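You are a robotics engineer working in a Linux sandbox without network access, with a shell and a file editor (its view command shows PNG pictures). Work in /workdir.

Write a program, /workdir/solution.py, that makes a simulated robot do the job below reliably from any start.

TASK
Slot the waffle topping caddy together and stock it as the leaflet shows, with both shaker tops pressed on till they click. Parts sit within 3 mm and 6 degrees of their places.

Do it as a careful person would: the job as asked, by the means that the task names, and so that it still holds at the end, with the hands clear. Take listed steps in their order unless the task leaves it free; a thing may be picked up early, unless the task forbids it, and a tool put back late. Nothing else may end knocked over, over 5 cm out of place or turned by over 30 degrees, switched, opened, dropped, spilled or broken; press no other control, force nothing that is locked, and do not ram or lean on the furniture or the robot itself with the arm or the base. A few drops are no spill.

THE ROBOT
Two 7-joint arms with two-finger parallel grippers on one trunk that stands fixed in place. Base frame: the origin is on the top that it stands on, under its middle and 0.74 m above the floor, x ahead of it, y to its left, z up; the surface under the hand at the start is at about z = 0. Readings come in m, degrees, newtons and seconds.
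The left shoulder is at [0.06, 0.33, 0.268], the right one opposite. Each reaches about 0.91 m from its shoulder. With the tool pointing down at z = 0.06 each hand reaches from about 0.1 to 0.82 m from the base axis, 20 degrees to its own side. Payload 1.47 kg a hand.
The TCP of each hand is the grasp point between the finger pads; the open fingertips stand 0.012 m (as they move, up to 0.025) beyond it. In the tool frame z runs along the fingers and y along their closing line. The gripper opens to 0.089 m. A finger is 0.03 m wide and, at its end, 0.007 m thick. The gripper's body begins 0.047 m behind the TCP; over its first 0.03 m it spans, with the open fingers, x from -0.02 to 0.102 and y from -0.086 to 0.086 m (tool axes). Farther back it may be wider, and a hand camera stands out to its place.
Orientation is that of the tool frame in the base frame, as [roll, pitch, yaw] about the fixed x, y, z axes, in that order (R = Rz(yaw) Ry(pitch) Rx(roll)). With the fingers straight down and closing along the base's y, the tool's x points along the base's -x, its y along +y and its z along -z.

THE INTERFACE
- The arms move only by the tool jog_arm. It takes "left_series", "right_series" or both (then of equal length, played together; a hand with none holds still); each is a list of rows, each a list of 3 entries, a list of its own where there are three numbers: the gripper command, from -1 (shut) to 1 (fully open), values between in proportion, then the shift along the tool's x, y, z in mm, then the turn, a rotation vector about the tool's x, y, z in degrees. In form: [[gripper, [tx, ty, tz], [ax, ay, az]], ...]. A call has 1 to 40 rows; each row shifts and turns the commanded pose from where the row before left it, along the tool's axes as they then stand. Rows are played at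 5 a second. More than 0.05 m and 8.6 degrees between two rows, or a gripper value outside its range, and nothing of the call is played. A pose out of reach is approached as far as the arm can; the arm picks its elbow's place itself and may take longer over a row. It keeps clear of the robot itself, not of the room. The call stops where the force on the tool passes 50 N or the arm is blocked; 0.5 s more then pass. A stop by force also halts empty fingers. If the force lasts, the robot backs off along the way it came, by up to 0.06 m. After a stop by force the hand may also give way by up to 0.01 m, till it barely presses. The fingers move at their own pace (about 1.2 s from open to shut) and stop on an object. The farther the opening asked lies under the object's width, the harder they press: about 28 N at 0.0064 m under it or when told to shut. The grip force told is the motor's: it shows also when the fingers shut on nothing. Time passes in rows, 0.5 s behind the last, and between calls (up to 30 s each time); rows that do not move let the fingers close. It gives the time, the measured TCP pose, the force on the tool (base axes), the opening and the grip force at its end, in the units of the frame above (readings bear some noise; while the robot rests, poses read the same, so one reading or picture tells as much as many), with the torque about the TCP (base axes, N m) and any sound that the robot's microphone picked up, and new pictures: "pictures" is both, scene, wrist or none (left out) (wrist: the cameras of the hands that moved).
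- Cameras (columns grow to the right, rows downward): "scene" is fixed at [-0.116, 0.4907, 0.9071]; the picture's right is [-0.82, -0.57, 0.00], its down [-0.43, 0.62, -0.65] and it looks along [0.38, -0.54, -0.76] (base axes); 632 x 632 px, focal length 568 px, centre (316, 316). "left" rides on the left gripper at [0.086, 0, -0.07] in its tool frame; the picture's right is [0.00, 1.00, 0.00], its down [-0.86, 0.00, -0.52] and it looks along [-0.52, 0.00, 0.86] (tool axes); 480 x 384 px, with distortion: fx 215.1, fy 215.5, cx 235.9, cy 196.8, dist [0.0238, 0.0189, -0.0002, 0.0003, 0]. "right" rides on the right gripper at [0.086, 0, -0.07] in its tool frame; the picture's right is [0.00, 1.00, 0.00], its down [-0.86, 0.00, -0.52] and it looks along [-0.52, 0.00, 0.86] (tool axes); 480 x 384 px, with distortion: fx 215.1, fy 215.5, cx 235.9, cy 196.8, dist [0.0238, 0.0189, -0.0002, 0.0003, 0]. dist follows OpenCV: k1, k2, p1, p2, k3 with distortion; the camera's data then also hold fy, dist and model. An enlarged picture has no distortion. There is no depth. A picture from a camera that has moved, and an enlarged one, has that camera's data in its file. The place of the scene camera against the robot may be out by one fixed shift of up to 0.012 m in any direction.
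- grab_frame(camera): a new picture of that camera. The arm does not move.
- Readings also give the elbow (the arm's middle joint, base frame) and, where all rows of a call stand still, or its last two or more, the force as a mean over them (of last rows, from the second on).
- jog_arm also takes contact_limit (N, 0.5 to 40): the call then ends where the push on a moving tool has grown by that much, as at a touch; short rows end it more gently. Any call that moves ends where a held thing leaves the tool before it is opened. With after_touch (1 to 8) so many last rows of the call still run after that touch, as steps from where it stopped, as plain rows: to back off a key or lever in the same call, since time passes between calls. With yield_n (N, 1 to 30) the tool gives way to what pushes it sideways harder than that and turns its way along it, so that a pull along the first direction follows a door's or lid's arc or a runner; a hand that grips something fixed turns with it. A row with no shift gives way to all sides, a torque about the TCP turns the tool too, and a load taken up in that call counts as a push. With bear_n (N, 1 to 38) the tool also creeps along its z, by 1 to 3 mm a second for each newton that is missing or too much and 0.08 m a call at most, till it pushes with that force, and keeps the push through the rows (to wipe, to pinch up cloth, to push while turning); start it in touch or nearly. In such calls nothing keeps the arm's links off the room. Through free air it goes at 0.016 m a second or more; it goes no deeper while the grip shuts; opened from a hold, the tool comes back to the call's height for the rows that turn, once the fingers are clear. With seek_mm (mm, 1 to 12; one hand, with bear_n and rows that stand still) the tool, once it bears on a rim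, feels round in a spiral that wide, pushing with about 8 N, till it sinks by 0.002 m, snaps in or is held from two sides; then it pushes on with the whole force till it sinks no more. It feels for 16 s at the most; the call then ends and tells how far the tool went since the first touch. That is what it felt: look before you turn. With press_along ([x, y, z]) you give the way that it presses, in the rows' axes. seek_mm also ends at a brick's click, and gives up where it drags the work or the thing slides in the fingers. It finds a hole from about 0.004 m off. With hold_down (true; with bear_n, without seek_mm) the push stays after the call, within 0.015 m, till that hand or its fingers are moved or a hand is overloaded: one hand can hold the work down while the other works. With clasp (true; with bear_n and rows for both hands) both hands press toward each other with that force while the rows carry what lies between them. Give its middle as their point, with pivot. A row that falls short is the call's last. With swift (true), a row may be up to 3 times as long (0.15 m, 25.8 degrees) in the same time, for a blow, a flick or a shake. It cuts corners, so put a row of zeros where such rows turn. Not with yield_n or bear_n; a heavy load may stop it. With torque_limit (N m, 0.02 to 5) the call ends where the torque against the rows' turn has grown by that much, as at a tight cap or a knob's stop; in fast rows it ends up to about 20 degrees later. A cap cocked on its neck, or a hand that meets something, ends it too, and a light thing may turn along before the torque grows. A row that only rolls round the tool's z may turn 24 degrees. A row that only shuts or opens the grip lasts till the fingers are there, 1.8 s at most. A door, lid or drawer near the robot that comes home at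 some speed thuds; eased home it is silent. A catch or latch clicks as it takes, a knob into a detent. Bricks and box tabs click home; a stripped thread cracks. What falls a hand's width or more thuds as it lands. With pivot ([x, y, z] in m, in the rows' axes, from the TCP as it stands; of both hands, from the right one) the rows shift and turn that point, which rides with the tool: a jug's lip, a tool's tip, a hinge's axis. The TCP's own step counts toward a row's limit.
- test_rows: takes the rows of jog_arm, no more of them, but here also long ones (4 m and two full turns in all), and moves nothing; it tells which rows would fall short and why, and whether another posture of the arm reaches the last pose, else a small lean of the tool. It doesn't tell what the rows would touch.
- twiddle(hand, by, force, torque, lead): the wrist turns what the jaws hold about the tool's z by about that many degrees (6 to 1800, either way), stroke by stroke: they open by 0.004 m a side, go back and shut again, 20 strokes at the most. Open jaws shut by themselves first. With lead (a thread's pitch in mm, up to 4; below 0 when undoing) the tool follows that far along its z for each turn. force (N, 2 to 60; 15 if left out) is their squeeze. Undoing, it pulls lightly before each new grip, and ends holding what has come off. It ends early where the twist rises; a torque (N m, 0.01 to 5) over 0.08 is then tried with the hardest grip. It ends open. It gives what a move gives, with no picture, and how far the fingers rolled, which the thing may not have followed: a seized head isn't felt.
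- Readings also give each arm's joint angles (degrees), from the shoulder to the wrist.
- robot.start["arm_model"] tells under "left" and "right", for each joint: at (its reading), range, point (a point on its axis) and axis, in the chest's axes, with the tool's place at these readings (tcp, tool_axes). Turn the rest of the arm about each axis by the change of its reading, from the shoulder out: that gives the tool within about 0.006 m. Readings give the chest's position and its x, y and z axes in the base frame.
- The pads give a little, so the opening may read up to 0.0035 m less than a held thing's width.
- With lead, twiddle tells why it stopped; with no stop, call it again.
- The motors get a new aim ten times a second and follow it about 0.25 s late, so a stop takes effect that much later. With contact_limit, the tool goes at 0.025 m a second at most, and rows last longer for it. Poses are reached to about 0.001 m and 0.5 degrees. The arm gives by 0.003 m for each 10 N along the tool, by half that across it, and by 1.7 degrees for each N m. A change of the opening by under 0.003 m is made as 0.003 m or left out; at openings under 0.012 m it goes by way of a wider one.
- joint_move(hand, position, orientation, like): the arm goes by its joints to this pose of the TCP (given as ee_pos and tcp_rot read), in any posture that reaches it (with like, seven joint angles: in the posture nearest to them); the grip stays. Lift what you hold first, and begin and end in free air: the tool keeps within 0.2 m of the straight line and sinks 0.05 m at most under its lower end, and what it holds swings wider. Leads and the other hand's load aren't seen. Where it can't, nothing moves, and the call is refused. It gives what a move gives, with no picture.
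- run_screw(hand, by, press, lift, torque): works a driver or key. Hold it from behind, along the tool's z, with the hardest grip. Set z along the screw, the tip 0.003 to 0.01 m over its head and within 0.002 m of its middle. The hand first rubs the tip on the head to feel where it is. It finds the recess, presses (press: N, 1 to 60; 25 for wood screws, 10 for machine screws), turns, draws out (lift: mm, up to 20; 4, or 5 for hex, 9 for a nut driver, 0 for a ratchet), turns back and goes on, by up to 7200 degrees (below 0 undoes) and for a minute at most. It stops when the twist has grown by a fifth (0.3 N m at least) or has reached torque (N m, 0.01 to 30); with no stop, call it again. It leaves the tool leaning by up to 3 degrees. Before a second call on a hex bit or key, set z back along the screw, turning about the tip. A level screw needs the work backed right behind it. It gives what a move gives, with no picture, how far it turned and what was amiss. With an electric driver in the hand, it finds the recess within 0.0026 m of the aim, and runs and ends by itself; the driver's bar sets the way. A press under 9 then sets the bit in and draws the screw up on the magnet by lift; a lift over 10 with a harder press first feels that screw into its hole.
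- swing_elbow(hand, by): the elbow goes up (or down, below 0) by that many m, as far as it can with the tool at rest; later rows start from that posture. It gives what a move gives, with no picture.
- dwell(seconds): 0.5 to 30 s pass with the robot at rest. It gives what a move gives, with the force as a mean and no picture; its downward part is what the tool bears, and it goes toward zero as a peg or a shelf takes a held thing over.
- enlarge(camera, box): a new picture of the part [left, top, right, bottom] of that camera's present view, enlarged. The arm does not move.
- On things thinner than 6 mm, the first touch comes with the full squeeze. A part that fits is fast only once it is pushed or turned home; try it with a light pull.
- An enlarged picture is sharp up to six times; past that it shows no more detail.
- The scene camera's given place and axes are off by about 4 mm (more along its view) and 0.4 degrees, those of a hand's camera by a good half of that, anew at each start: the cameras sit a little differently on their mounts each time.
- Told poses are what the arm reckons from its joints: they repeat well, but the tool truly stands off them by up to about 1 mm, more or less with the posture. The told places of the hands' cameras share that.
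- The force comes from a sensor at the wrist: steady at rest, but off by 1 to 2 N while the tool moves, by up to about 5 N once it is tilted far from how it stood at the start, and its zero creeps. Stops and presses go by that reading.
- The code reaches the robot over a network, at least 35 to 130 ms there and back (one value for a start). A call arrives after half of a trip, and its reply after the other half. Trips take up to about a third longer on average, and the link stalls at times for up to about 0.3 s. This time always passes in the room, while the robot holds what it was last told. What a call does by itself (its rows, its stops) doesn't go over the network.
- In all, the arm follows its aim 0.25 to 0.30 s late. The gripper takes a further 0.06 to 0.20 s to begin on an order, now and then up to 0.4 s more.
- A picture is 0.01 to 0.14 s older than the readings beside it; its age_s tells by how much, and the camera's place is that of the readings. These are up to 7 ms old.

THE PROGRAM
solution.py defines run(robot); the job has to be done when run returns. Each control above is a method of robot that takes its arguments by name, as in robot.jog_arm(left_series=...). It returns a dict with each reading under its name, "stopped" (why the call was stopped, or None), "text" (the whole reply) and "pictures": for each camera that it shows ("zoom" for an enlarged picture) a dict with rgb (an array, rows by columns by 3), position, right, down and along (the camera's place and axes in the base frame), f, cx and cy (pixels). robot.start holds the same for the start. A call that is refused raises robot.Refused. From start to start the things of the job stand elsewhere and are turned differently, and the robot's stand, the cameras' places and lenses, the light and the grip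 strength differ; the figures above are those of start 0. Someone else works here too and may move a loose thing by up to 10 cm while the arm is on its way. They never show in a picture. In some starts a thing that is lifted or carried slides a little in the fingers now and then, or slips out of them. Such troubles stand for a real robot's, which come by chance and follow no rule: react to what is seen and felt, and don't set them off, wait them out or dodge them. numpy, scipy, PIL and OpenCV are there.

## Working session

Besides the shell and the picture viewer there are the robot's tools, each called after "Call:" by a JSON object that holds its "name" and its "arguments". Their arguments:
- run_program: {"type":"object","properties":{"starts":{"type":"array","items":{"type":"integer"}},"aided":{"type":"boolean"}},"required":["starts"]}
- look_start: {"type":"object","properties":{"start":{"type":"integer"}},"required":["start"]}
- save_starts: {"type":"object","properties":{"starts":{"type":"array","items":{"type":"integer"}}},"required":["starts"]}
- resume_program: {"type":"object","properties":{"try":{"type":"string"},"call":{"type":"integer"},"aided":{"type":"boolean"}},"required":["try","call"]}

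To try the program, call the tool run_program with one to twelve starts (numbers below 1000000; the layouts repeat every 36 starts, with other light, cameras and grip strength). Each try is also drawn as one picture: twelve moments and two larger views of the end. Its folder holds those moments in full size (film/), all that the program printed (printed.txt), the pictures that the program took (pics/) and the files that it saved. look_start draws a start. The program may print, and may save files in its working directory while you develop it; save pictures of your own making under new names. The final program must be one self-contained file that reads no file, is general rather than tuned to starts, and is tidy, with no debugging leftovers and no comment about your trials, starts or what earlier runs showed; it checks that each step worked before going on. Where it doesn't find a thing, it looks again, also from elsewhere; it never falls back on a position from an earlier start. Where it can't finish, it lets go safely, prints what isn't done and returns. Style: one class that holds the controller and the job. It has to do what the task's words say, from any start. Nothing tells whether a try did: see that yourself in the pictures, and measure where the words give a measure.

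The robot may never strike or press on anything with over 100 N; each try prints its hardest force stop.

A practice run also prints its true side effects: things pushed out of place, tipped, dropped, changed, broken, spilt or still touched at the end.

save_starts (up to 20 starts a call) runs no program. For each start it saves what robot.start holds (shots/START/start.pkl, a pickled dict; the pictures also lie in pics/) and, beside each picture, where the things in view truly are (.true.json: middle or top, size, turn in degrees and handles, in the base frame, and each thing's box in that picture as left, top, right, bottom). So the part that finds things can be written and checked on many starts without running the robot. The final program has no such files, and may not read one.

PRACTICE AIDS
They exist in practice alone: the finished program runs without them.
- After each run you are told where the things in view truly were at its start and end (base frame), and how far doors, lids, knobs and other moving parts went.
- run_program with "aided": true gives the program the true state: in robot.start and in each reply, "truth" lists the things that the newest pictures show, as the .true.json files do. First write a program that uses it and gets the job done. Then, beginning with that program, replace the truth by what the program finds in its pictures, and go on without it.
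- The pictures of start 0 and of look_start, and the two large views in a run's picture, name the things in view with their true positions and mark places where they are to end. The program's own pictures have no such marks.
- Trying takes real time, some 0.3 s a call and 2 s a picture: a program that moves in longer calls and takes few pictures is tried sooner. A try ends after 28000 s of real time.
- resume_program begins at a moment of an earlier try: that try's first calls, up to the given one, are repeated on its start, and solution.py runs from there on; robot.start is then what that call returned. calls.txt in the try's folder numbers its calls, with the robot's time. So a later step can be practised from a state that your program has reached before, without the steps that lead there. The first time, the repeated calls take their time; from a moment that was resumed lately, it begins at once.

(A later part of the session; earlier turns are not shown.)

```bash
cd /workdir && cat src/30_see.py
```

```text
    # ------------------------------------------------------------------ seeing

    @staticmethod
    def camera_pose(picture):
        pose = frame(*1000 * np.array(picture["position"]))
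        pose[:3, :3] = Rotation.from_matrix(np.array([picture[axis] for axis in ("right", "down", "along")]).T).as_matrix()
        return pose

    def look(self, hand, points=None):
        """An undistorted picture from a hand's camera, enlarged as far as keeps the given points in it."""
        lens = self.robot.start["pictures"][hand]
        size = np.array(lens["rgb"].shape[1::-1])
        low, high = np.zeros(2), size
        if points is not None:
            seen = carried(inverse(self.tool(hand) @ self.mount[hand]), points)
            pixels = np.clip(lens["f"] * seen[:, :2] / np.maximum(seen[:, 2:], 1) + (lens["cx"], lens["cy"]), 0, size)
            half = size / 2 * np.clip(np.max(np.ptp(pixels, axis=0) / size), 1 / 6, 1)
            middle = np.clip((pixels.min(0) + pixels.max(0)) / 2, half, size - half)
            low, high = middle - half, middle + half
        picture = self.robot.enlarge(camera=hand, box=[int(round(v)) for v in (*low, *high)])["pictures"]["zoom"]
        return self.view(hand, picture)

    def view(self, hand, picture):
        told = self.camera_pose(picture)
        return SimpleNamespace(hand=hand, rgb=np.asarray(picture["rgb"], np.float32), told=told, tool=told @ inverse(self.mount[hand]),
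                               gap=self.gap(hand), f=picture["f"], centre=np.array([picture["cx"], picture["cy"]]) - 0.5)

    def camera(self, view):
        return view.told @ self.mount_error[view.hand]

    @staticmethod
    def pixels(view, seen):
        """Where points of the camera's frame lie in a view."""
        return view.f * seen[..., :2] / np.maximum(seen[..., 2:], 1) + view.centre

    @staticmethod
    def sample(image, pixels):
        pixels = pixels.astype(np.float32)
        return cv2.remap(image, pixels[..., 0], pixels[..., 1], cv2.INTER_LINEAR, borderMode=cv2.BORDER_REPLICATE)

    def likeness(self, hand, rgb, colour, faint=False):
        """How well pixels match a colour, or a faint shade of it, from 0 to 1; colours are taken against the table's."""
        logs = np.log(rgb + 4) - self.table_colour[hand]
        light, chroma = logs[..., 1], logs[..., ::2] - logs[..., 1:2]
        saturation = norm(chroma, axis=-1)
        if colour == "table":
            return ramp(saturation, 0.11, 0.06) * ramp(light, -0.8, -0.55) * ramp(light, 0.36, 0.24)
        if colour == "white":
            return ramp(norm(chroma - (0.035, -0.055), axis=-1), 0.11, 0.07) * ramp(light, 0.1, 0.32)
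        hue, tolerance, least, most = COLOURS[colour]
        if faint:
            tolerance, least = 1.3 * tolerance, 0.17
        off = np.abs(wrapped(np.degrees(np.arctan2(chroma[..., 1], chroma[..., 0])) - hue))
        return ramp(off, 1.3 * tolerance, 0.8 * tolerance) * ramp(saturation, 0.7 * least, 1.1 * least) * ramp(saturation, 1.1 * most, 0.9 * most)

    @staticmethod
    @lru_cache
    def edges(kind):
        """Points along the edges of a thing, each with its direction and the normals of the two faces that meet there."""
        if kind in PLATES:
            thickness, half = PLATES[kind]
            outline = [(-x, z) for x, z in half] + half[::-1]
            rings = np.array([[(x, y, z) for x, z in outline] for y in (-thickness / 2, thickness / 2)], float)
        else:
            angles = np.radians(np.arange(0, 360, 8))
            rings = np.array([np.c_[r * np.cos(angles), r * np.sin(angles), 0 * angles + z] for r, z in PROFILES[kind]])
        following = np.roll(rings, -1, axis=1)
        cap = np.broadcast_to(rings[-1].mean(0) - rings[0].mean(0), rings[:1].shape)
        faces = np.concatenate([-cap, np.cross(following - rings, np.roll(rings, -1, axis=0) - rings)[:-1], cap])
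        faces /= norm(faces, axis=-1, keepdims=True)
        sides = faces[1:-1]
        lines = np.concatenate([np.stack([following, rings, faces[:-1], faces[1:]], 2).reshape(-1, 4, 3),
                                np.stack([rings[:-1], rings[1:], np.roll(sides, 1, axis=1), sides], 2).reshape(-1, 4, 3)])
        if kind == "base":
            corners = np.array([(94.5, 58.5, RIM), (-94.5, 58.5, RIM), (-94.5, -58.5, RIM), (94.5, -58.5, RIM)])
            inner = [(b, a, (0, 0, 1), np.cross((0, 0, 1), b - a) / norm(b - a)) for a, b in zip(corners, np.roll(corners, -1, 0))]
            lines = np.concatenate([lines, inner])
        found = []
        for start, end, one, other in lines:
            length = norm(end - start)
            count = max(int(length / (1.2 if length < 20 and kind in PLATES else 3)), 1)
            found += [(start + (end - start) * (i + 0.5) / count, (end - start) / length, one, other) for i in range(count)]
        return np.array(found)

    @staticmethod
    def within(kind, points):
        """Which points of a thing's own frame lie inside it."""
        x, y, z = np.moveaxis(points, -1, 0)
        halves, heights = zip(*(PLATES[kind][1] if kind in PLATES else PROFILES[kind]))
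        half = np.interp(z + 0.3, heights, halves, 0, 0) - 0.3
        return (np.abs(x) < half) & (np.abs(y) < PLATES[kind][0] / 2 - 0.3) if kind in PLATES else np.hypot(x, y) < half

    def hidden(self, view, thing, pose, points):
        """Which points of a thing are hidden in a view by the gripper, by other things or by the thing itself."""
        eye = carried(inverse(pose), self.camera(view)[:3, 3])
        rays = points[:, None] + np.linspace(0.1, 1, 30)[:, None] ** 2 * (eye - points)[:, None]
        x, y, z = np.moveaxis(carried(inverse(view.tool) @ pose, rays), -1, 0)
        outward = np.abs(y) - view.gap / 2
        ends = tip_reach(view.gap) + 3 - 36 * (outward > 15) - 0.6 * np.maximum(outward - 15, 0)
        covered = (np.abs(x) < 18) & (outward > -1.5) & (z < ends) | (x < 40) & (z < -42)
        prisms = self.prisms((thing.name, "rest"), near=(carried(pose, (0, 0, 0)), 350))
        beside, above = self.separation(carried(pose, rays).reshape(-1, 3), prisms)
        covered |= (np.maximum(beside, above) < -0.5).any(1).reshape(x.shape)
        return (covered | self.within(thing.kind, rays) & (thing.kind != "base")).any(1)

    def measure(self, view, thing, pose, reach):
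        """Finds the edges of the picture that lie within reach of a thing's edges, square to them."""
        camera = self.camera(view)
        points, along, one, other = self.edges(thing.kind).transpose(1, 0, 2)
        sight = carried(inverse(pose), camera[:3, 3]) - points
        front = np.stack([np.sum(sight * one, 1), np.sum(sight * other, 1)]) > 0
        bend = np.sum(one * other, 1, keepdims=True)
        inner = (thing.kind == "base") & np.all(np.abs(points[:, :2]) < (99, 63), 1)
        outline = (front[0] != front[1]) | inner
        crease = front.all(0) & (bend[:, 0] < 0.9) & (thing.kind != "base")
        to_camera = inverse(camera) @ pose
        at = self.pixels(view, carried(to_camera, points))
        keep = (outline | crease) & (np.sum(np.cross(one, other) * along, 1) > 0)
        keep &= np.all((at > 4) & (at < np.array(view.rgb.shape[1::-1]) - 5), 1)
        keep[keep] = ~self.hidden(view, thing, pose, points[keep])
        if keep.sum() < 8:
            return None
        inward = np.where(front[0, :, None], bend * one - other, bend * other - one)[keep]
        points, at, outline = points[keep], at[keep], outline[keep]
        tangent = self.pixels(view, carried(to_camera, points + along[keep])) - at
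        length = norm(tangent, axis=1, keepdims=True)
        tangent /= length + 1e-9
        normal = tangent[:, ::-1] * (1, -1)
        normal *= -np.sign(np.sum(normal * (self.pixels(view, carried(to_camera, points + inward)) - at), 1, keepdims=True))
        scale = view.f / np.median(carried(to_camera, points)[:, 2])
        steps = np.arange(-int(reach * scale) - 6, int(reach * scale) + 7)
        smooth = cv2.GaussianBlur(view.rgb ** 2, (0, 0), 0.7)
        line = at[:, None] + steps[:, None] * normal[:, None]
        linear = np.mean([self.sample(smooth, line + side * tangent[:, None]) for side in (-2, -1, 0, 1, 2)], 0)
        profile = np.sqrt(linear)
        slope = norm(np.roll(linear, -1, 1) - np.roll(linear, 1, 1), axis=2)
        before, after = np.roll(slope, 1, 1), np.roll(slope, -1, 1)
        contrast = 75 * slope / ((profile.mean(2) + 5) * (profile.mean(2) + 50))
        strength = contrast ** 2 / (contrast ** 2 + 60) * (slope >= before) * (slope > after)
        strength[:, :3] = strength[:, -3:] = 0
        if thing.colour in COLOURS:
            like, light = self.likeness(view.hand, profile, thing.colour, faint=True), np.log(profile.mean(2) + 4)
            darker = ramp(np.roll(light, 3, 1) - np.roll(light, -3, 1), 0.05, 0.3)
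            gate = np.roll(like, 2, 1) * np.where(outline[:, None], np.maximum(1 - np.roll(like, -3, 1), darker), 0.7)
            strength *= np.maximum(gate, 0.6 * (thing.kind in ROUND))
        offset = steps + np.clip((after - before) / (2 * (2 * slope - before - after) + 1e-6), -0.5, 0.5)
        return SimpleNamespace(view=view, points=points, at=at, normal=normal, scale=scale, steps=steps, offset=offset,
                               strength=strength, weight=ramp(length[:, 0] / scale, 0, 0.6))

    def match(self, views, thing, placing, spread, search=True):
        """Fits a thing's edges to views.

        placing(values) gives the thing's pose and the error of the camera's mount; spread tells how far each
        value may be from zero. Returns the values and the share of the edges that was found.
        """
        spread, values, quality = np.array(spread, float), np.zeros(len(spread)), 0.0

        def moved(m, trial):
            pose, error = placing(trial)
            return np.sum((self.pixels(m.view, carried(inverse(m.view.told @ error) @ pose, m.points)) - m.at) * m.normal, 1)

        for window in ((None, 1.5, 0.7, 0.4) if search else (3.0, 1.5, 0.7, 0.4)):
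            reach = 2 * spread.max() if window is None else 3 * window
            measured = [m for m in (self.measure(view, thing, placing(values)[0], reach) for view in views) if m]
            if not measured:
                return values, 0.0
            rates = [np.stack([moved(m, values + step) - moved(m, values) for step in np.eye(len(values)) / 10], 1) * 10 for m in measured]
            if window is None:
                values = self.best_on_grid(measured, rates, spread)
                continue
            change = np.zeros(len(values))
            for _ in range(5):
                normal, pull, found = np.diag(3 / spread ** 2), -3 * (values / spread ** 2), []
                for m, rate in zip(measured, rates):
                    sigma = max(window * m.scale, 0.9)
                    miss = m.offset - (moved(m, values) + rate @ change)[:, None]
                    support = m.strength * np.exp(-(miss / sigma) ** 2 / 2)
                    best = np.arange(len(miss)), support.argmax(1)
                    weight = m.weight * support[best] / sigma ** 2
                    normal += rate.T @ (rate * weight[:, None])
                    pull += rate.T @ (weight * (miss[best] + rate @ change))
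                    found.append(np.c_[support[best] * m.weight, m.weight])
                change = np.linalg.solve(normal, pull)
            values = values + change
            quality = np.divide(*np.vstack(found).sum(0))
        return values, quality

    @staticmethod
    def best_on_grid(measured, rates, spread):
        """The values within their spread at which the most edges are met."""
        travel = np.sqrt(np.mean(np.vstack([rate / m.scale for m, rate in zip(measured, rates)]) ** 2, 0))
        axes = [np.linspace(-s, s, 2 * min(int(s * t / 0.7) + 1, 10) + 1) for s, t in zip(spread, travel)]
        grid = np.stack(np.meshgrid(*axes), -1).reshape(-1, len(spread))
        score = np.zeros(len(grid))
        for m, rate in zip(measured, rates):
            width = 2 * int(0.7 * m.scale) + 1
            near = cv2.GaussianBlur(cv2.dilate(m.strength, np.ones((1, width))), (2 * width + 1, 1), 0) * m.weight[:, None]
            index = np.clip(np.rint(grid @ rate.T).astype(int) - m.steps[0], 0, len(m.steps) - 1)
            score += near[np.arange(len(near)), index].sum(1)
        return grid[np.argmax(score * (1 - 0.03 * np.sum((grid / spread) ** 2, 1)))]

    def match_holes(self, view, thing, placing, spread):
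        """Fits the ring of holes in a shaker top to a view, as match does with edges."""
        spread = np.array(spread, float)

        def on_face(values, pixels):
            camera = inverse(placing(values)[0] @ frame(z=height_of(thing.kind))) @ self.camera(view)
            rays = np.c_[(pixels - view.centre) / view.f, np.ones(len(pixels))] @ camera[:3, :3].T
            return camera[:2, 3] - rays[:, :2] * camera[2, 3] / rays[:, 2:]

        size = view.f / norm(carried(placing(0 * spread)[0], (0, 0, height_of(thing.kind))) - view.told[:3, 3])
        light = np.log(view.rgb.mean(2) + 4)
        spots = cv2.GaussianBlur(light, (0, 0), 1.4 * size) - cv2.GaussianBlur(light, (0, 0), 0.5 * size)
        rows, columns = np.nonzero((spots > 0.05) & (spots == cv2.dilate(spots, np.ones((2 * int(1.2 * size) + 1,) * 2))))
        dy, dx = np.gradient(spots)
        bends = np.c_[np.gradient(dx, axis=1)[rows, columns], np.gradient(dy, axis=0)[rows, columns]]
        pixels = np.c_[columns, rows] - np.clip(np.c_[dx[rows, columns], dy[rows, columns]] / np.minimum(bends, -1e-6), -1, 1)
        pixels = pixels[(bends.max(1) < 0.2 * bends.min(1)) & (norm(on_face(0 * spread, pixels), axis=1) < 2 * spread.max() + 12)]
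        if len(pixels) < 7:
            return 0 * spread, 0.0
        places = on_face(0 * spread, pixels)
        middles = box_points(*[(-2 * spread.max(), 2 * spread.max())] * 2, (0, 0), 0.5)[::2, :2]
        misses = np.abs(norm(places - middles[:, None], axis=2) - HOLE_RING)
        ring = pixels[misses[np.exp(-misses ** 2).sum(1).argmax()] < 1.3]
        if len(ring) < 7:
            return 0 * spread, 0.0

        def residuals(values):
            holes = on_face(values, ring) @ (1, 1j)
            phase = np.mean(np.exp(12j * np.angle(holes)))
            return np.r_[np.abs(holes) - HOLE_RING, np.angle(np.exp(12j * np.angle(holes)) / phase) * HOLE_RING / 12, 0.05 * values / spread]

        values = least_squares(lambda v: np.r_[residuals(v)[:len(ring)], 0.05 * v / spread], 0 * spread, loss="soft_l1", f_scale=0.2).x
        fit = least_squares(residuals, values, loss="cauchy", f_scale=0.15)
        return fit.x, np.sum(np.hypot(*fit.fun[:2 * len(ring)].reshape(2, -1)) < 0.5) / 12

    def refine(self, view, thing, spread, about=0.0):
        """A thing's pose from a view and how well it fits; spread gives its play along and about its axes at a height."""
        free = np.flatnonzero(spread)

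        def placing(values):
            return thing.pose @ frame(z=about) @ nudge(values @ np.eye(6)[free]) @ frame(z=-about), self.mount_error[view.hand]

        if thing.kind in ("top", "capped"):
            values, quality = self.match_holes(view, thing, placing, np.array(spread)[free])
        else:
            values, quality = self.match([view], thing, placing, np.array(spread)[free])
        return placing(values)[0], quality

    def look_at(self, hand, thing, margin=12):
        """A picture that is filled by a thing and a margin round it."""
        length, width = np.max([(abs(x) + a + r, abs(y) + b + r) for x, y, a, b, r, _ in PRISMS[thing.kind]], 0) + margin
        return self.look(hand, carried(thing.pose, box_points((-length, length), (-width, width), (0, height_of(thing.kind)), 999)))

    def locate(self, hand, thing, shift=10.0, spin=4.0):
        """Brings the pose of a standing thing up to date, and tells whether the thing was there."""
        pose, quality = self.refine(self.look_at(hand, thing, shift + 6), thing, (shift, shift, 0, 0, 0, spin * (thing.kind not in ROUND)))
        if quality < GOOD_FIT[thing.kind]:
            return False
        if thing.kind == "base":
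            for part in self.things.values():
                if part.placed:
                    part.pose = pose @ inverse(thing.pose) @ part.pose
        thing.pose = pose
        return True

    def measure_grasp(self, hand):
        """How the hand holds its load just now: the tool's pose in the frame of the thing."""
        thing = self.load[hand]
        view = self.look_at(hand, thing)
        for slide, pitch in ((6, 2), (12, 12)):
            pose, quality = self.refine(view, thing, (slide, 1, slide + 2, 0, pitch, 0.5 * (thing.kind not in ROUND)), GRIPS[thing.kind][2])
            if quality >= GOOD_FIT[thing.kind]:
                thing.pose = pose
                return inverse(pose) @ self.tool(hand)
        raise RuntimeError(f"the {thing.name} sits askew in the {hand} hand")

    def calibrate(self, hand):
        """Finds how a hand's camera truly sits, from views of the base from many sides and heights."""
        base = self.things["base"]
        azimuth, _, _ = self.polar(hand, base.pose)
        over = frame(*base.pose[:2, 3], 250, azimuth)
        poses = [over @ frame(yaw=twist) @ pointing_down(0) for twist in (-120, -60, 0, 60, 120)]
        poses += [at_height(pose, 130) for pose in poses[::-1]]
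        poses = [pose for pose in poses if self.strain(hand, pose) < 6
                 and self.clearance(carried(pose, self.hand_points(20)), self.prisms()) > 20]
        if len(poses) < 3:
            return
        self.use(hand)
        self.overlook(hand, base.pose)
        self.opening[hand], views = 20, []
        for pose in poses:
            way = self.way_to(hand, pose)
            if self.reaches(hand, way):
                self.go(hand, way)
                if not views and not self.locate(hand, base):
                    raise RuntimeError("the base isn't where it was")
                views.append(self.look_at(hand, base))

        def placing(values):
            return base.pose @ frame(*values[:2], 0, values[2]), self.mount_error[hand] @ nudge(values[3:])

        for _ in range(3 * (len(views) >= 3)):
            values, quality = self.match(views, base, placing, (5, 5, 2, 3, 3, 3, 0.3, 0.3, 0.3), search=False)
            base.pose, self.mount_error[hand] = placing(values)
        if len(views) >= 3 and quality >= GOOD_FIT["base"]:
            self.calibrated.append(hand)
        else:
            self.mount_error[hand] = np.eye(4)
```

```bash
cd /workdir && cat src/40_find.py src/50_job.py
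```

```text
    # ----------------------------------------------------------------- finding

    def trust(self, view):
        """How much each pixel of a view tells: nothing where the gripper is, and most straight down."""
        rows, columns = np.indices(view.rgb.shape[:2])
        rays = np.dstack([columns - view.centre[0], rows - view.centre[1], 0 * rows + view.f])
        trust = (np.minimum(rays @ view.told[2, :3] / norm(rays, axis=2), 0) ** 2).astype(np.float32)
        for part in self.gripper_parts(view.gap):
            outline = self.pixels(view, carried(inverse(view.told) @ view.tool, part))
            cv2.fillConvexPoly(trust, cv2.convexHull(outline.astype(np.int32)), 0)
        return cv2.erode(trust, np.ones((9, 9)))

    def flatten(self, view, image, height, area):
        """An image of a view as it falls on a level plane, mapped over an area given by its corners."""
        plane = inverse(self.camera(view)) @ frame(*area[0], height)
        lens = np.array([[view.f, 0, view.centre[0]], [0, view.f, view.centre[1]], [0, 0, 1]])
        size = [int(side / MAP_STEP) + 1 for side in np.subtract(area[1], area[0])]
        return cv2.warpPerspective(image.astype(np.float32), lens @ plane[:3, [0, 1, 3]] * (MAP_STEP, MAP_STEP, 1), size,
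                                   flags=cv2.INTER_LINEAR | cv2.WARP_INVERSE_MAP)

    def learn_table_colour(self, hand, views):
        """Takes the commonest colour in front of the robot for that of the table."""
        samples = []
        for view in views:
            flat = self.flatten(view, np.dstack([np.log(view.rgb + 4), self.trust(view)]), 0, ((60, -420), (440, 420)))
            samples.append(flat[cv2.erode(flat[..., 3], np.ones((3, 3))) > 0.3, :3])
        samples = np.vstack(samples)
        middle = np.median(samples, 0)
        for width in (0.15, 0.08, 0.05):
            off = samples - middle
            middle = np.median(samples[(np.ptp(off, axis=1) < width) & (np.abs(off[:, 1]) < 0.5)], 0)
        self.table_colour[hand] = middle.astype(np.float32)

    def colour_maps(self, views, colour, heights, area):
        """For each height, a map of the share of the views that show a colour there."""
        images = [np.dstack([self.likeness(v.hand, v.rgb, colour), np.ones(v.rgb.shape[:2])]) * self.trust(v)[..., None] for v in views]
        sums = [sum(self.flatten(view, image, height, area) for view, image in zip(views, images)) for height in heights]
        return [total[..., 0] / (total[..., 1] + 0.15) for total in sums]

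    def circle_map(self, views, radius, height, area):
        """A map of how clearly the views show a level circle round each point."""
        total = 0
        for view in views:
            flat = self.flatten(view, np.dstack([np.log(cv2.GaussianBlur(view.rgb, (0, 0), 0.8).mean(2) + 4), self.trust(view)]), height, area)
            dy, dx = np.gradient(flat[..., 0])
            trust = cv2.erode(flat[..., 1], np.ones((3, 3)))
            weight = trust / (dx ** 2 + dy ** 2 + 0.02 ** 2)
            total += np.dstack([(dx ** 2 - dy ** 2) * weight, 2 * dx * dy * weight, trust])
        y, x = np.mgrid[-9:10, -9:10] * MAP_STEP
        ring, angle = ramp(np.abs(np.hypot(x, y) - radius), 6, 2), 2 * np.arctan2(y, x)
        return sum(cv2.filter2D(total[..., i] / (total[..., 2] + 0.15), -1, ring * wave(angle) / ring.sum())
                   for i, wave in enumerate((np.cos, np.sin)))

    def candidates(self, views, thing, area):
        """The likeliest poses for a thing: its layers show its colour, bare table is round it, and nothing else stands there."""
        layers = np.array([(x, y, 1, 0, *rest) for x, y, *rest in PATTERNS[thing.kind]], float)
        heights = layers[:, -1] + thing.pose[2, 3]
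        table = self.colour_maps(views, "table", [0], area)[0]
        maps = self.colour_maps(views, thing.colour, heights, area)
        if thing.kind == "bottle":
            maps[-1:] = self.colour_maps(views, "white", heights[-1:], area)
        extent = int(np.max(np.hypot(layers[:, 4], np.abs(layers[:, 1]) + layers[:, 5]) + layers[:, 6] + 35) / MAP_STEP)
        y, x = np.mgrid[-extent:extent + 1, -extent:extent + 1] * MAP_STEP
        best, best_yaw = np.zeros_like(table), np.zeros_like(table)
        for yaw in [0] if thing.kind in ROUND else range(-180, 0, 4):
            beside, _ = self.separation(carried(frame(yaw=-yaw), np.c_[x.ravel(), y.ravel(), 0 * x.ravel()]), layers)
            beside = beside.T.reshape(-1, *x.shape)
            around = (beside.min(0) > 8) * (beside.min(0) < 32) * 1.0
            around /= around.sum()
            masks = [mask / mask.sum() - around * (thing.colour != "table") for mask in ramp(beside, 2, -2)]
            score = np.prod([np.maximum(cv2.filter2D(layer, -1, mask), 0.02) for layer, mask in zip(maps, masks)], 0) ** (1 / len(maps))
            if thing.kind == "top":
                score = ramp(score, 0.2, 0.6) * self.circle_map(views, layers[0, -2], heights[0], area)
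            score *= ramp(cv2.filter2D(table, -1, around), 0.1, 0.45)
            best_yaw[score > best] = yaw
            best = np.maximum(best, score)
        places = np.dstack([*np.indices(best.shape)[::-1] * MAP_STEP + np.reshape(area[0], (2, 1, 1)), 0 * best])
        likely = best > 0.15
        room = self.separation(places[likely], self.prisms((thing.name, "rest")))[0].min(1)
        best[likely] *= room > np.max(layers[:, 5] + layers[:, 6]) + (20 if thing.kind == "divider" else -8)
        found = []
        while best.max() > 0.15 and len(found) < 5:
            row, column = np.unravel_index(best.argmax(), best.shape)
            found.append(frame(*places[row, column, :2], thing.pose[2, 3], best_yaw[row, column]))
            cv2.circle(best, (int(column), int(row)), extent * 2 // 3, 0, -1)
        return found

    def overlook(self, hand, pose, twist=0.0):
        """Takes a hand high up to where its camera looks down on a place."""
        azimuth, distance, _ = self.polar(hand, pose)
        radius = np.clip(distance, 260, 480)
        lean = -np.clip((distance - radius) / 8, 0, 25)
        return self.fly(hand, self.around_shoulder(hand, azimuth, radius, 370, twist) @ pointing_down(lean))

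    def nearest_hand(self, pose):
        loaded = [hand for hand in HANDS if self.load[hand]]
        return min(loaded or HANDS, key=lambda hand: self.polar(hand, pose)[1] + 200 * (hand != self.hand))

    def find(self, thing, views, area):
        """Finds a thing in views of an area and makes sure of it with a closer look."""
        last_seen = thing.pose
        for thing.pose in self.candidates(views, thing, area):
            hand = self.nearest_hand(thing.pose)
            self.use(hand)
            if self.overlook(hand, thing.pose) and self.locate(hand, thing, 12, 5):
                thing.lost = False
                return True
        thing.pose = last_seen
        return False

    def survey(self):
        """Views of the whole table."""
        views = []
        for hand in [hand for hand in HANDS if self.load[hand]] or HANDS:
            self.use(hand)
            seen = [self.look(hand) for azimuth, radius, lean in SURVEY[hand]
                    if self.fly(hand, self.around_shoulder(hand, azimuth, radius, 420) @ pointing_down(lean))]
            if hand not in self.table_colour:
                self.learn_table_colour(hand, seen)
            views += seen
        return views

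    def search(self, thing):
        """Looks for a lost thing round the place where it was last seen, then over the whole table."""
        x, y = thing.pose[:2, 3]
        hand = self.nearest_hand(thing.pose)
        self.use(hand)
        for pause in (2, 5):
            self.overlook(hand, thing.pose)
            self.wait(pause)
            spots = [shifted(frame(x, y), *frame(yaw=angle)[:2, 0] * 90) for angle in (0, 120, 240)]
            views = [self.look(hand) for spot in spots if self.overlook(hand, spot)]
            if views and self.find(thing, views, ((x - 240, y - 240), (x + 240, y + 240))):
                return
        if not self.find(thing, self.survey(), WORK_AREA):
            raise RuntimeError(f"the {thing.name} can't be found")

    def take_stock(self):
        """Finds all parts, the leaflet and the bare table, and sets the cameras right."""
        wanted = [("base", "base", "brown", 0), ("board", "board", "wood", 5), *((name, "divider", "wood", 5) for name in DIVIDERS),
                  *((name, kind, colour, 0) for name, (kind, colour, _, _) in STOCK.items() if colour != "white"),
                  ("sign", "sign", "green", 0), ("sugar shaker", "shaker", "white", 0), *((name, "top", "table", 0) for name in TOPS)]
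        for name, kind, colour, z in [("leaflet", "leaflet", "white", 0), *wanted]:
            self.add(name, kind, frame(z=z), colour).lost = True
        for _ in range(2):
            views = self.survey()
            self.note_obstacles(views)
            for name, _, _, _ in wanted:
                if self.things[name].lost:
                    self.find(self.things[name], views, WORK_AREA)
            missing = [name for name, _, _, _ in wanted if self.things[name].lost]
            if not missing:
                break
        else:
            raise RuntimeError("not found: " + ", ".join(missing))
        first, second, board = (self.things[name] for name in (*DIVIDERS, "board"))
        if apart(first.pose, board.pose) < apart(second.pose, board.pose):
            first.pose, second.pose = second.pose, first.pose
        self.add("rest", "rest", at_height(second.pose, 0))
        for hand in sorted(HANDS, key=lambda hand: hand != self.hand):
            self.calibrate(hand)
        if not self.calibrated:
            raise RuntimeError("no camera gets a good view of the base")

    def note_obstacles(self, views):
        """Maps how far each place is from the end of the bare table, and finds the stand of the leaflet."""
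        table = self.colour_maps(views, "table", [0], WORK_AREA)[0]
        self.bare_table = MAP_STEP * cv2.distanceTransform((table > 0.4).astype(np.uint8), cv2.DIST_L2, 5)
        leaflet = self.things["leaflet"]
        for pose in self.candidates(views, leaflet, ((300, -1100), (1000, 500)))[:1]:
            leaflet.pose, leaflet.lost = pose, False

    # ---------------------------------------------------------------- handling

    @staticmethod
    def hover_height(thing):
        """How far over its grip the hand stands to look at a thing."""
        return height_of(thing.kind) - GRIPS[thing.kind][2] + 25

    @staticmethod
    def sight_height(thing):
        """How far over its seat a part is held while the seat is measured."""
        return {"top": 75, "sign": 40}.get(thing.kind, ENTRY[thing.kind] + 12)

    def crowded_by_board(self, thing):
        """The way from the handle board to a divider that stands so close that the knuckles don't fit between."""
        board = self.things["board"]
        if thing.kind == "divider" and not board.placed:
            offset = carried(inverse(thing.pose), board.pose[:3, 3])
            if abs(offset[1]) < 75 and abs(offset[0]) < 100:
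                return -np.sign(offset[1]) * thing.pose[:3, 1]
        return None

    def choose(self, thing, goals, hands):
        """Brings the hand that can best take a thing to one of its goals over the thing, and returns how it will do so."""
        options = self.options(thing, goals, hands)
        hover = self.hover_height(thing) + 70 * (self.crowded_by_board(thing) is not None)
        for hand in dict.fromkeys(option.hand for option in options):
            own = [(option, thing.pose @ frame(yaw=option.spin) @ option.grasp) for option in options if option.hand == hand]
            self.use(hand)
            self.overlook(hand, thing.pose, np.clip(self.polar(hand, own[0][1])[2], -120, 120))
            self.set_fingers(hand, self.opening_for(thing))
            for option, pick in own[:24]:
                there = self.way_to(hand, shifted(pick, z=hover))
                over = shifted(option.goal, z=self.sight_height(thing)) @ option.grasp
                onward = self.route(hand, shifted(pick, z=20), over, self.envelope(hand, option.grasp, thing.kind), self.prisms((thing.name,)))
                if self.reaches(hand, [*there, pick, *onward, option.goal @ option.grasp]):
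                    self.go(hand, there)
                    return option
        return None

    def confirm(self, hand, thing, play):
        """Makes sure that a thing still stands within some play of where it was last seen."""
        before = thing.pose
        thing.lost = not self.locate(hand, thing)
        if thing.lost or apart(thing.pose, before) > play:
            raise RuntimeError(f"the {thing.name} has moved")

    def grip(self, hand, thing, option):
        """Takes a thing by going straight down over it."""
        def pick():
            return thing.pose @ frame(yaw=option.spin) @ option.grasp

        self.settle(hand, shifted(pick(), z=self.hover_height(thing) - 15), np.zeros(3), 0.8)
        self.confirm(hand, thing, 2.5)
        if not self.move(hand, [pick()], 5, contact_limit=5):
            raise RuntimeError(f"something is in the way of the {thing.name}")
        self.shut_on(hand, thing, option)
        self.lift(hand, 20)

    def grip_beside_board(self, hand, thing, option, away):
        """Takes a divider next to the handle board: tilted away, so that a knuckle passes the handle's bar."""
        pick = thing.pose @ frame(yaw=option.spin) @ option.grasp

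        def tilted(angle, about):
            return frame(*about) @ turn(*np.cross((0, 0, 1), away) * angle) @ frame(*-about) @ pick

        self.wait(1.5)
        self.confirm(hand, thing, 2.5)
        self.opening[hand] = 15
        steep = tilted(12, carried(pick, (0, 0, tip_reach(6))) + (0, 0, 8))
        self.go(hand, [shifted(steep, *away * 12 + (0, 0, 80)), shifted(steep, *away * 12 + (0, 0, 22))], 15)
        self.settle(hand, shifted(steep, z=21), np.array([0, 0, tip_reach(6)]), 0.8)
        if not self.move(hand, [shifted(steep, z=5), tilted(4, thing.pose[:3, 3])], 4, contact_limit=5):
            self.move(hand, [shifted(steep, z=21), shifted(steep, *away * 12 + (0, 0, 22))], 8)
            raise RuntimeError(f"something is in the way of the {thing.name}")
        self.shut_on(hand, thing, option)
        self.go(hand, [self.aim[hand] @ frame(z=-20)], 5)
        self.go(hand, [shifted(self.aim[hand], *away * 14 + (0, 0, 12)), shifted(pick, *away * 24 + (0, 0, 45))], 8)

    def shut_on(self, hand, thing, option):
        self.set_fingers(hand, 0)
        if abs(self.gap(hand) - GRIPS[thing.kind][0] + 1) > 3.2:
            raise RuntimeError(f"the {hand} hand missed the {thing.name}")
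        thing.pose, thing.placed, self.load[hand] = self.tool(hand) @ inverse(option.grasp), False, thing

    def take(self, thing, goals, hands):
        """Picks a thing up so that it can be set at one of its goals, and returns how; None if no arm can do both."""
        option = self.choose(thing, goals, hands)
        if option:
            self.confirm(option.hand, thing, 8)
            away = self.crowded_by_board(thing)
            if away is None:
                self.grip(option.hand, thing, option)
            else:
                self.grip_beside_board(option.hand, thing, option, away)
        return option

    def release(self, hand):
        thing, self.load[hand] = self.load[hand], None
        self.set_fingers(hand, GRIPS[thing.kind][0] + (5.5 if thing.kind in ROUND else 9))
        self.lift(hand, self.hover_height(thing), 8)

    def set_down(self, hand, spots):
        """Stands what a hand holds on the table, at the first of some spots that it can reach."""
        thing = self.load[hand]
        grasp = inverse(thing.pose) @ self.tool(hand)
        for spot in spots:
            way = self.way_to(hand, shifted(spot, z=20) @ grasp)
            if self.clearance(carried(spot @ grasp, self.hand_points(60)), self.prisms((thing.name,))) > 3 and self.reaches(hand, way + [spot @ grasp]):
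                self.go(hand, way)
                self.lower(hand, 35, 2, 4)
                thing.pose = frame(*thing.pose[:2, 3], 0, bearing(thing.pose[:, 0]))
                return self.release(hand)
        raise RuntimeError(f"there is no room to set the {thing.name} down")

    def let_go(self):
        """Empties the hand that is in use, gently, and takes it up."""
        hand = self.hand
        thing = self.load[hand]
        if thing:
            with suppress(RuntimeError):
                self.set_down(hand, sorted(self.free_spots(thing, 3), key=lambda spot: self.strain(hand, spot @ inverse(thing.pose) @ self.tool(hand))))
        if self.load[hand]:
            with suppress(RuntimeError):
                self.lower(hand, 300, 5, 4)
            thing.lost, self.load[hand] = True, None
        if self.opening[hand] == 0:
            self.set_fingers(hand, self.gap(hand) + 8)
        self.move(hand, [at_height(self.aim[hand], max(self.aim[hand][2, 3], 200))], 10)

    # --------------------------------------------------------------------- job

    def seats(self, thing):
        """What a part goes into, and the poses in the frame of that in which the part is in its place."""
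        if thing.name in DIVIDERS:
            return self.things["base"], [frame(GROOVE_X * DIVIDERS[thing.name], 0, FLOOR, yaw) for yaw in (90, -90)]
        if thing.name in STOCK:
            _, _, column, row = STOCK[thing.name]
            return self.things["base"], [frame(column * CELL_X, row * CELL_Y, FLOOR, 90 * row)]
        if thing.name in TOPS:
            return self.things[TOPS[thing.name]], [frame(z=TOP_SEAT, yaw=yaw) for yaw in (0, 30, -30)]
        if thing.name == "sign":
            return self.things["board"], [frame(z=SIGN_SEAT, yaw=yaw) for yaw in (0, 180)]
        return self.things["base"], [frame(z=FLOOR, yaw=yaw) for yaw in (0, 180)]

    def sight(self, hand, thing, anchor, seat):
        """Holds a part over its seat and measures both; returns the seat's pose and how the part is held."""
        base = self.things["base"]
        for _ in range(3):
            grasp = inverse(thing.pose) @ self.tool(hand)
            self.go(hand, self.way_to(hand, shifted(anchor.pose @ seat, z=self.sight_height(thing)) @ grasp))
            grasp, before = self.measure_grasp(hand), base.pose
            if not self.locate(hand, base, 5, 2):
                base.lost = True
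                self.search(base)
            elif apart(base.pose, before) < 4 and anchor is base:
                return base.pose @ seat, grasp
            elif apart(base.pose, before) < 4:
                play = (3, 3, 0, 0, 0, 0) if anchor.kind in ROUND else (0, 1.5, 0, 1, 0, 1)
                pose, quality = self.refine(self.look_at(hand, anchor), anchor, play)
                return (pose if quality >= GOOD_FIT[anchor.kind] else anchor.pose) @ seat, grasp
        raise RuntimeError("the base doesn't stay in its place")

    def insert(self, hand, thing, anchor, seat):
        """Lowers a held part into its seat, feeling for the way in with light taps."""
        entry = ENTRY[thing.kind]
        for x, y in TAPS:
            goal, grasp = self.sight(hand, thing, anchor, seat)

            def height():
                return (self.tool(hand) @ inverse(grasp))[2, 3] - goal[2, 3]

            self.settle(hand, shifted(goal @ frame(x, y), z=entry + 4) @ grasp, inverse(grasp)[:3, 3])
            if self.lower(hand, 12 if thing.kind == "board" else 8.5, 1, 3):
                if height() < 12 or self.lower(hand, height() - 4, 3, 8):
                    self.lower(hand, height() + 4, 1, 5)
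                if height() < 3.5:
                    return
            self.lift(hand, entry + 8 - height(), 5)
        raise RuntimeError(f"the {thing.name} doesn't go in")

    def press(self, top):
        """Presses a shaker top with the shut fingertips, harder and harder until it clicks."""
        hand = self.hand
        self.set_fingers(hand, 0)
        poses = [frame(*top.pose[:2, 3], FLOOR + TOP_SEAT + height_of("top") + tip_reach(0), yaw) @ pointing_down(0) for yaw in range(0, 360, 15)]
        poses.sort(key=lambda pose: self.strain(hand, pose) + norm(rotation_vector(inverse(pose) @ self.aim[hand])) / 100)
        ways = (self.way_to(hand, shifted(pose, z=10)) for pose in poses[:8])
        way = next((way for way in ways if self.reaches(hand, way + [shifted(way[-1], z=-20)])), None)
        if way is None:
            raise RuntimeError(f"the {top.name} is out of reach for pressing")
        self.go(hand, way)
        self.lower(hand, 16, 1.5, 4)
        clicked = False
        for force in (10, 16, 22, 28, 33, 38):
            self.move(hand, [self.aim[hand]] * 5, bear_n=force)
            clicked = any("snap" in line or "click" in line for line in self.reading["text"].split("\n") if line.startswith("heard"))
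            if clicked:
                break
        self.aim[hand] = self.tool(hand)
        self.lift(hand, 50)
        if not clicked:
            raise RuntimeError(f"the {top.name} didn't click")

    def bring(self, thing):
        """Takes a part from where it stands and puts it in its place."""
        anchor, seats = self.seats(thing)
        option = self.take(thing, [anchor.pose @ seat for seat in seats], self.calibrated)
        if option is None:
            relay = self.take(thing, self.free_spots(thing, 3), HANDS)
            if relay:
                self.set_down(relay.hand, [relay.goal])
            raise RuntimeError(f"no arm could bring the {thing.name} to its place in one go")
        seat = inverse(anchor.pose) @ option.goal
        self.insert(option.hand, thing, anchor, seat)
        thing.pose, thing.placed = anchor.pose @ seat, True
        self.release(option.hand)

    def check(self, thing):
        """Makes sure by sight that a part sits in its place."""
        anchor, seats = self.seats(thing)
        seat = thing.pose
        self.locate(self.hand, self.things["base"], 4, 1.5)
        seat, seen = thing.pose, self.locate(self.hand, thing, 5, 2)
        if seen and apart(thing.pose, seat) < (1.8 if thing.name in STOCK else 3.5):
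            thing.pose = seat
        else:
            thing.placed, thing.lost = False, not seen
            raise RuntimeError(f"the {thing.name} isn't in its place")

    def fit(self, name):
        """Does one step of the leaflet, and tries again where something goes wrong."""
        thing = self.things[name]
        for _ in range(7):
            try:
                if thing.lost:
                    self.search(thing)
                if not thing.placed:
                    self.bring(thing)
                self.check(thing)
                if name in TOPS:
                    self.press(thing)
                return
            except RuntimeError as trouble:
                print("trouble:", trouble)
                self.let_go()
        raise RuntimeError(f"the {name} could not be fitted")

    def work(self):
        """Does the job, or as much of it as can be done."""
        remaining = list(STEPS)
        try:
            self.take_stock()
            for name in STEPS:
                self.fit(name)
                if name in TOPS:
                    del self.things[name]
                    self.things[TOPS[name]].kind = "capped"
                    self.fit(TOPS[name])
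                remaining.remove(name)
        except (RuntimeError, self.robot.Refused) as trouble:
            print(f"Stopped, as {trouble}. Not done: {', '.join(remaining)}.")
        for hand in HANDS:
            self.park(hand)


def run(robot):
    CaddyJob(robot).work()
```

```bash
cd /workdir && cat dev/build.py dev/x_rec.py dev/x_aid.py dev/x5.py dev/off.py
```

```text
"""usage: build.py [extra dev files...]  -> solution.py"""
import sys, glob
src = ''.join(open(f).read() for f in sorted(glob.glob('/workdir/src/*.py')))
for f in sys.argv[1:]:
    src += '\n\n' + open('/workdir/dev/' + f).read()
compile(src, 'solution.py', 'exec')
open('/workdir/solution.py', 'w').write(src)
print(src.count('\n'), 'lines')
import time as _time, pickle as _pickle
_LOG=[]
def LOG(*a):
    _LOG.append(' '.join(str(x) for x in a))
    with open('log.txt','a') as f: f.write(_LOG[-1]+'\n')
def _strip(r):
    r=dict(r)
    if r.get('pictures'): r['pictures']={k:{a:b for a,b in p.items() if a!='rgb'} for k,p in r['pictures'].items()}
    return r
class Rec:
    def __init__(s,robot): s.robot=robot; s.start=robot.start; s.Refused=robot.Refused; s.calls=[]; s.t=_time.time()
    def __getattr__(s,name):
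        f=getattr(s.robot,name)
        def call(**k):
            t=_time.time()
            try: r=f(**k)
            except s.Refused as e:
                s.calls.append((name,k,str(e),_time.time()-t,len(_LOG))); LOG('REFUSED',name,str(e)[:150]); raise
            s.calls.append((name,k,_strip(r),_time.time()-t,len(_LOG))); return r
        return call
    def save(s):
        _pickle.dump((_strip(s.start),s.calls),open('rec.pkl','wb'))
        T={}
        for c in s.calls: T[c[0]]=T.get(c[0],0)+c[3]
        LOG('WALL',round(_time.time()-s.t),{k:(sum(c[0]==k for c in s.calls),round(v)) for k,v in T.items()})
NAMES={'cross divider':'divider','handle board':'board','toppings sign':'sign','shaker top':'top','caddy base':'base','divider rest':'rest','leaflet':'leaflet',
 'sugar shaker':'shaker','cinnamon shaker':'shaker','strawberry sauce bottle':'bottle','caramel sauce bottle':'bottle','sprinkles jar':'jar','blueberry jar':'jar'}
def tpose(t): return frame(t['centre'][0]*1000,t['centre'][1]*1000,t['foot_top_z'][0]*1000,t['yaw'])
import traceback as _tb
def _r(a,n=1): return np.round(np.asarray(a,float),n).tolist()
class Dev(CaddyJob):
    """logs only; the truth is never used for acting"""
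    T=[]
    def L(self,*a): LOG(f"{self.reading['time_s']:.0f}",*a)
    def look(self,hand,points=None):
        v=super().look(hand,points); self.T=self.robot.calls[-1][2].get('truth') or []
        v.n=sum(c[0]=='enlarge' for c in self.robot.calls)-1
        STATE[v.n]=(copy.deepcopy(self.things),copy.deepcopy(self.mount_error),dict(self.table_colour),v.gap); return v
    def terr(self,thing,pose):
        c=[t for t in self.T if NAMES.get(t['name'])==thing.kind.replace('capped','shaker')]
        if not c: return ''
        mid=carried(pose,(0,0,{'bottle':130,'capped':86}.get(thing.kind,height_of(thing.kind))/2))
        t=min(c,key=lambda t:norm(np.array(t['centre'])*1000-mid)); e=(mid-np.array(t['centre'])*1000)@self.tool(self.hand)[:3,:3]
        return f"err {_r(e)}"+(f" {wrapped(bearing(pose[:,0])-t['yaw'],180):.1f}" if thing.kind not in ROUND else '')+(f" TILT {t['tilt']}" if t['tilt'] else '')
    def refine(self,view,thing,spread,about=0.):
        p,q=super().refine(view,thing,spread,about); d=inverse(thing.pose)@p
        FITS.append((view.n,thing.name,thing.pose,spread,about,p,q))
        self.L(f" #{view.n}",view.hand[0],'held' if about else 'see',thing.name,f"q{q:.2f} d",_r(d[:3,3]),_r(rotation_vector(d)),self.terr(thing,p)); return p,q
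    def calibrate(self,hand):
        super().calibrate(hand); e=self.mount_error[hand]; self.L('CAL',hand,hand in self.calibrated,_r(e[:3,3],2),_r(rotation_vector(e),2))
    def choose(self,thing,goals,hands):
        o=super().choose(thing,goals,hands)
        self.L('CHOOSE',thing.name,o and (o.hand,round(o.cost,1),o.spin,'lean',round(np.degrees(np.arcsin(o.grasp[2,0])))),_r(thing.pose[:2,3],0)); return o
    def lower(self,hand,depth,stride,limit):
        z=self.aim[hand][2,3]; f=super().lower(hand,depth,stride,limit); t=self.load[hand]
        self.L('  lower',round(depth,1),limit,'free' if f else f'STOP after {z-self.tool(hand)[2,3]:.1f}',t and f'foot {t.pose[2,3]:.1f}' or f'z {self.tool(hand)[2,3]:.1f}'); return f
    def move(self,hand,way,stride=40.,**o):
        try: return super().move(hand,way,stride,**o)
        finally:
            r=self.reading; h=[l for l in r['text'].split('\n') if l.startswith('heard')]
            if 'bear_n' in o or h or (r['stopped'] and 'changed by as much' not in r['stopped']): self.L('  move',o,h,r[hand+'_contact_force'],round(self.tool(hand)[2,3],1),(r['stopped'] or '')[:110])
    def let_go(self):
        self.L('TROUBLE',_tb.format_exc().strip().split('\n')[-1]); super().let_go()
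    def search(self,thing): self.L('SEARCH',thing.name); super().search(thing)
    def fit(self,name): super().fit(name); self.L('DONE',name)
    def park(self,hand):
        if 'sign' in self.things and self.things['sign'].placed and not getattr(self,'ended',0):
            self.ended=1; self.overlook(self.hand,self.things['base'].pose); self.look_at(self.hand,self.things['base'],30); LOG('END',self.T)
        super().park(hand)
import copy
STATE={}; FITS=[]
def run(robot):
    robot=Rec(robot); j=Dev(robot)
    import builtins; pr=builtins.print
    globals()['print']=lambda *a:(LOG('PRINT',*a),None if a[0]=='trouble:' else pr(*a))
    try: j.work()
    except Exception as e: LOG(_tb.format_exc()[-1500:]); pr('CRASH',repr(e))
    _pickle.dump((STATE,FITS),open('state.pkl','wb')); robot.save()
"""offline helpers"""
import sys; sys.path.insert(0,"/workdir/dev")
import sys,os,glob,pickle,subprocess,numpy as np,cv2,types
from PIL import Image
np.set_printoptions(precision=2,suppress=True,linewidth=200)
src=''.join(open(f).read() for f in sorted(glob.glob('/workdir/src/*.py')))
exec(compile(src,'/workdir/tmp/built.py','exec'),globals()); open('/workdir/tmp/built.py','w').write(src)
exec(open('/workdir/dev/x_aid.py').read(),globals())
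COL={'base':'brown','divider':'wood','board':'wood','sign':'green','cinnamon':'brown','strawberry':'red','caramel':'orange','sprinkles':'pink','blueberry':'blue'}
def loadrun(d):
    st,C=pickle.load(open(d+'/rec.pkl','rb'))
    F=sorted(glob.glob(d+'/pics/*.png'),key=lambda f:int(f.split('/')[-1].split('_')[0]))
    for h in st['pictures']: st['pictures'][h]['rgb']=np.array(Image.open(f'{d}/pics/000_{h}.png').convert('RGB'))
    F=[f for f in F if not f.split('/')[-1].startswith('000')]; k=0
    for c in C:
        if isinstance(c[2],dict) and c[2].get('pictures'):
            for p in c[2]['pictures'].values():
                if k<len(F): p['file']=F[k]
                k+=1
    return st,C
def rgb(p):
    p=dict(p); p['rgb']=np.array(Image.open(p['file']).convert('RGB')); return p
def job(st,cls=None):
    return (cls or CaddyJob)(types.SimpleNamespace(start=st))
def draw(j,v,thing,pose,tag='',lowest=0):
    im=v.rgb.astype(np.uint8).copy(); m=thing.kind!='top' and j.measure(v,thing,pose,1.5)
    if thing.kind=='top':
        a=np.arange(0,6.28,.1); cv2.polylines(im,[j.pixels(v,carried(inverse(j.camera(v))@pose,np.c_[9.1*np.cos(a),9.1*np.sin(a),0*a+17])).round().astype(np.int32)],True,(0,255,0))
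    if m:
        sup=(m.strength*np.exp(-(m.offset/max(.4*m.scale,.9))**2/2)).max(1)
        for p,s in zip(m.at,sup): cv2.circle(im,(int(round(p[0])),int(round(p[1]))),1,(0,255,0) if s>.4 else (255,255,0) if s>.15 else (255,0,255),-1)
    cv2.putText(im,tag,(4,14),0,.5,(255,255,0),1); return im
def sheet(ims,cols,out='/workdir/tmp/a.png',scale=1):
    ims=list(ims)
    while len(ims)%cols: ims.append(ims[0]*0)
    im=np.vstack([np.hstack(ims[i:i+cols]) for i in range(0,len(ims),cols)])
    if scale!=1: im=cv2.resize(im,None,fx=scale,fy=scale,interpolation=cv2.INTER_AREA)
    Image.fromarray(im).save(out)
```

```bash
cd /workdir && python dev/build.py x_rec.py x_aid.py x5.py && python -m pyflakes solution.py 2>/dev/null | head
```

```text
1331 lines
```

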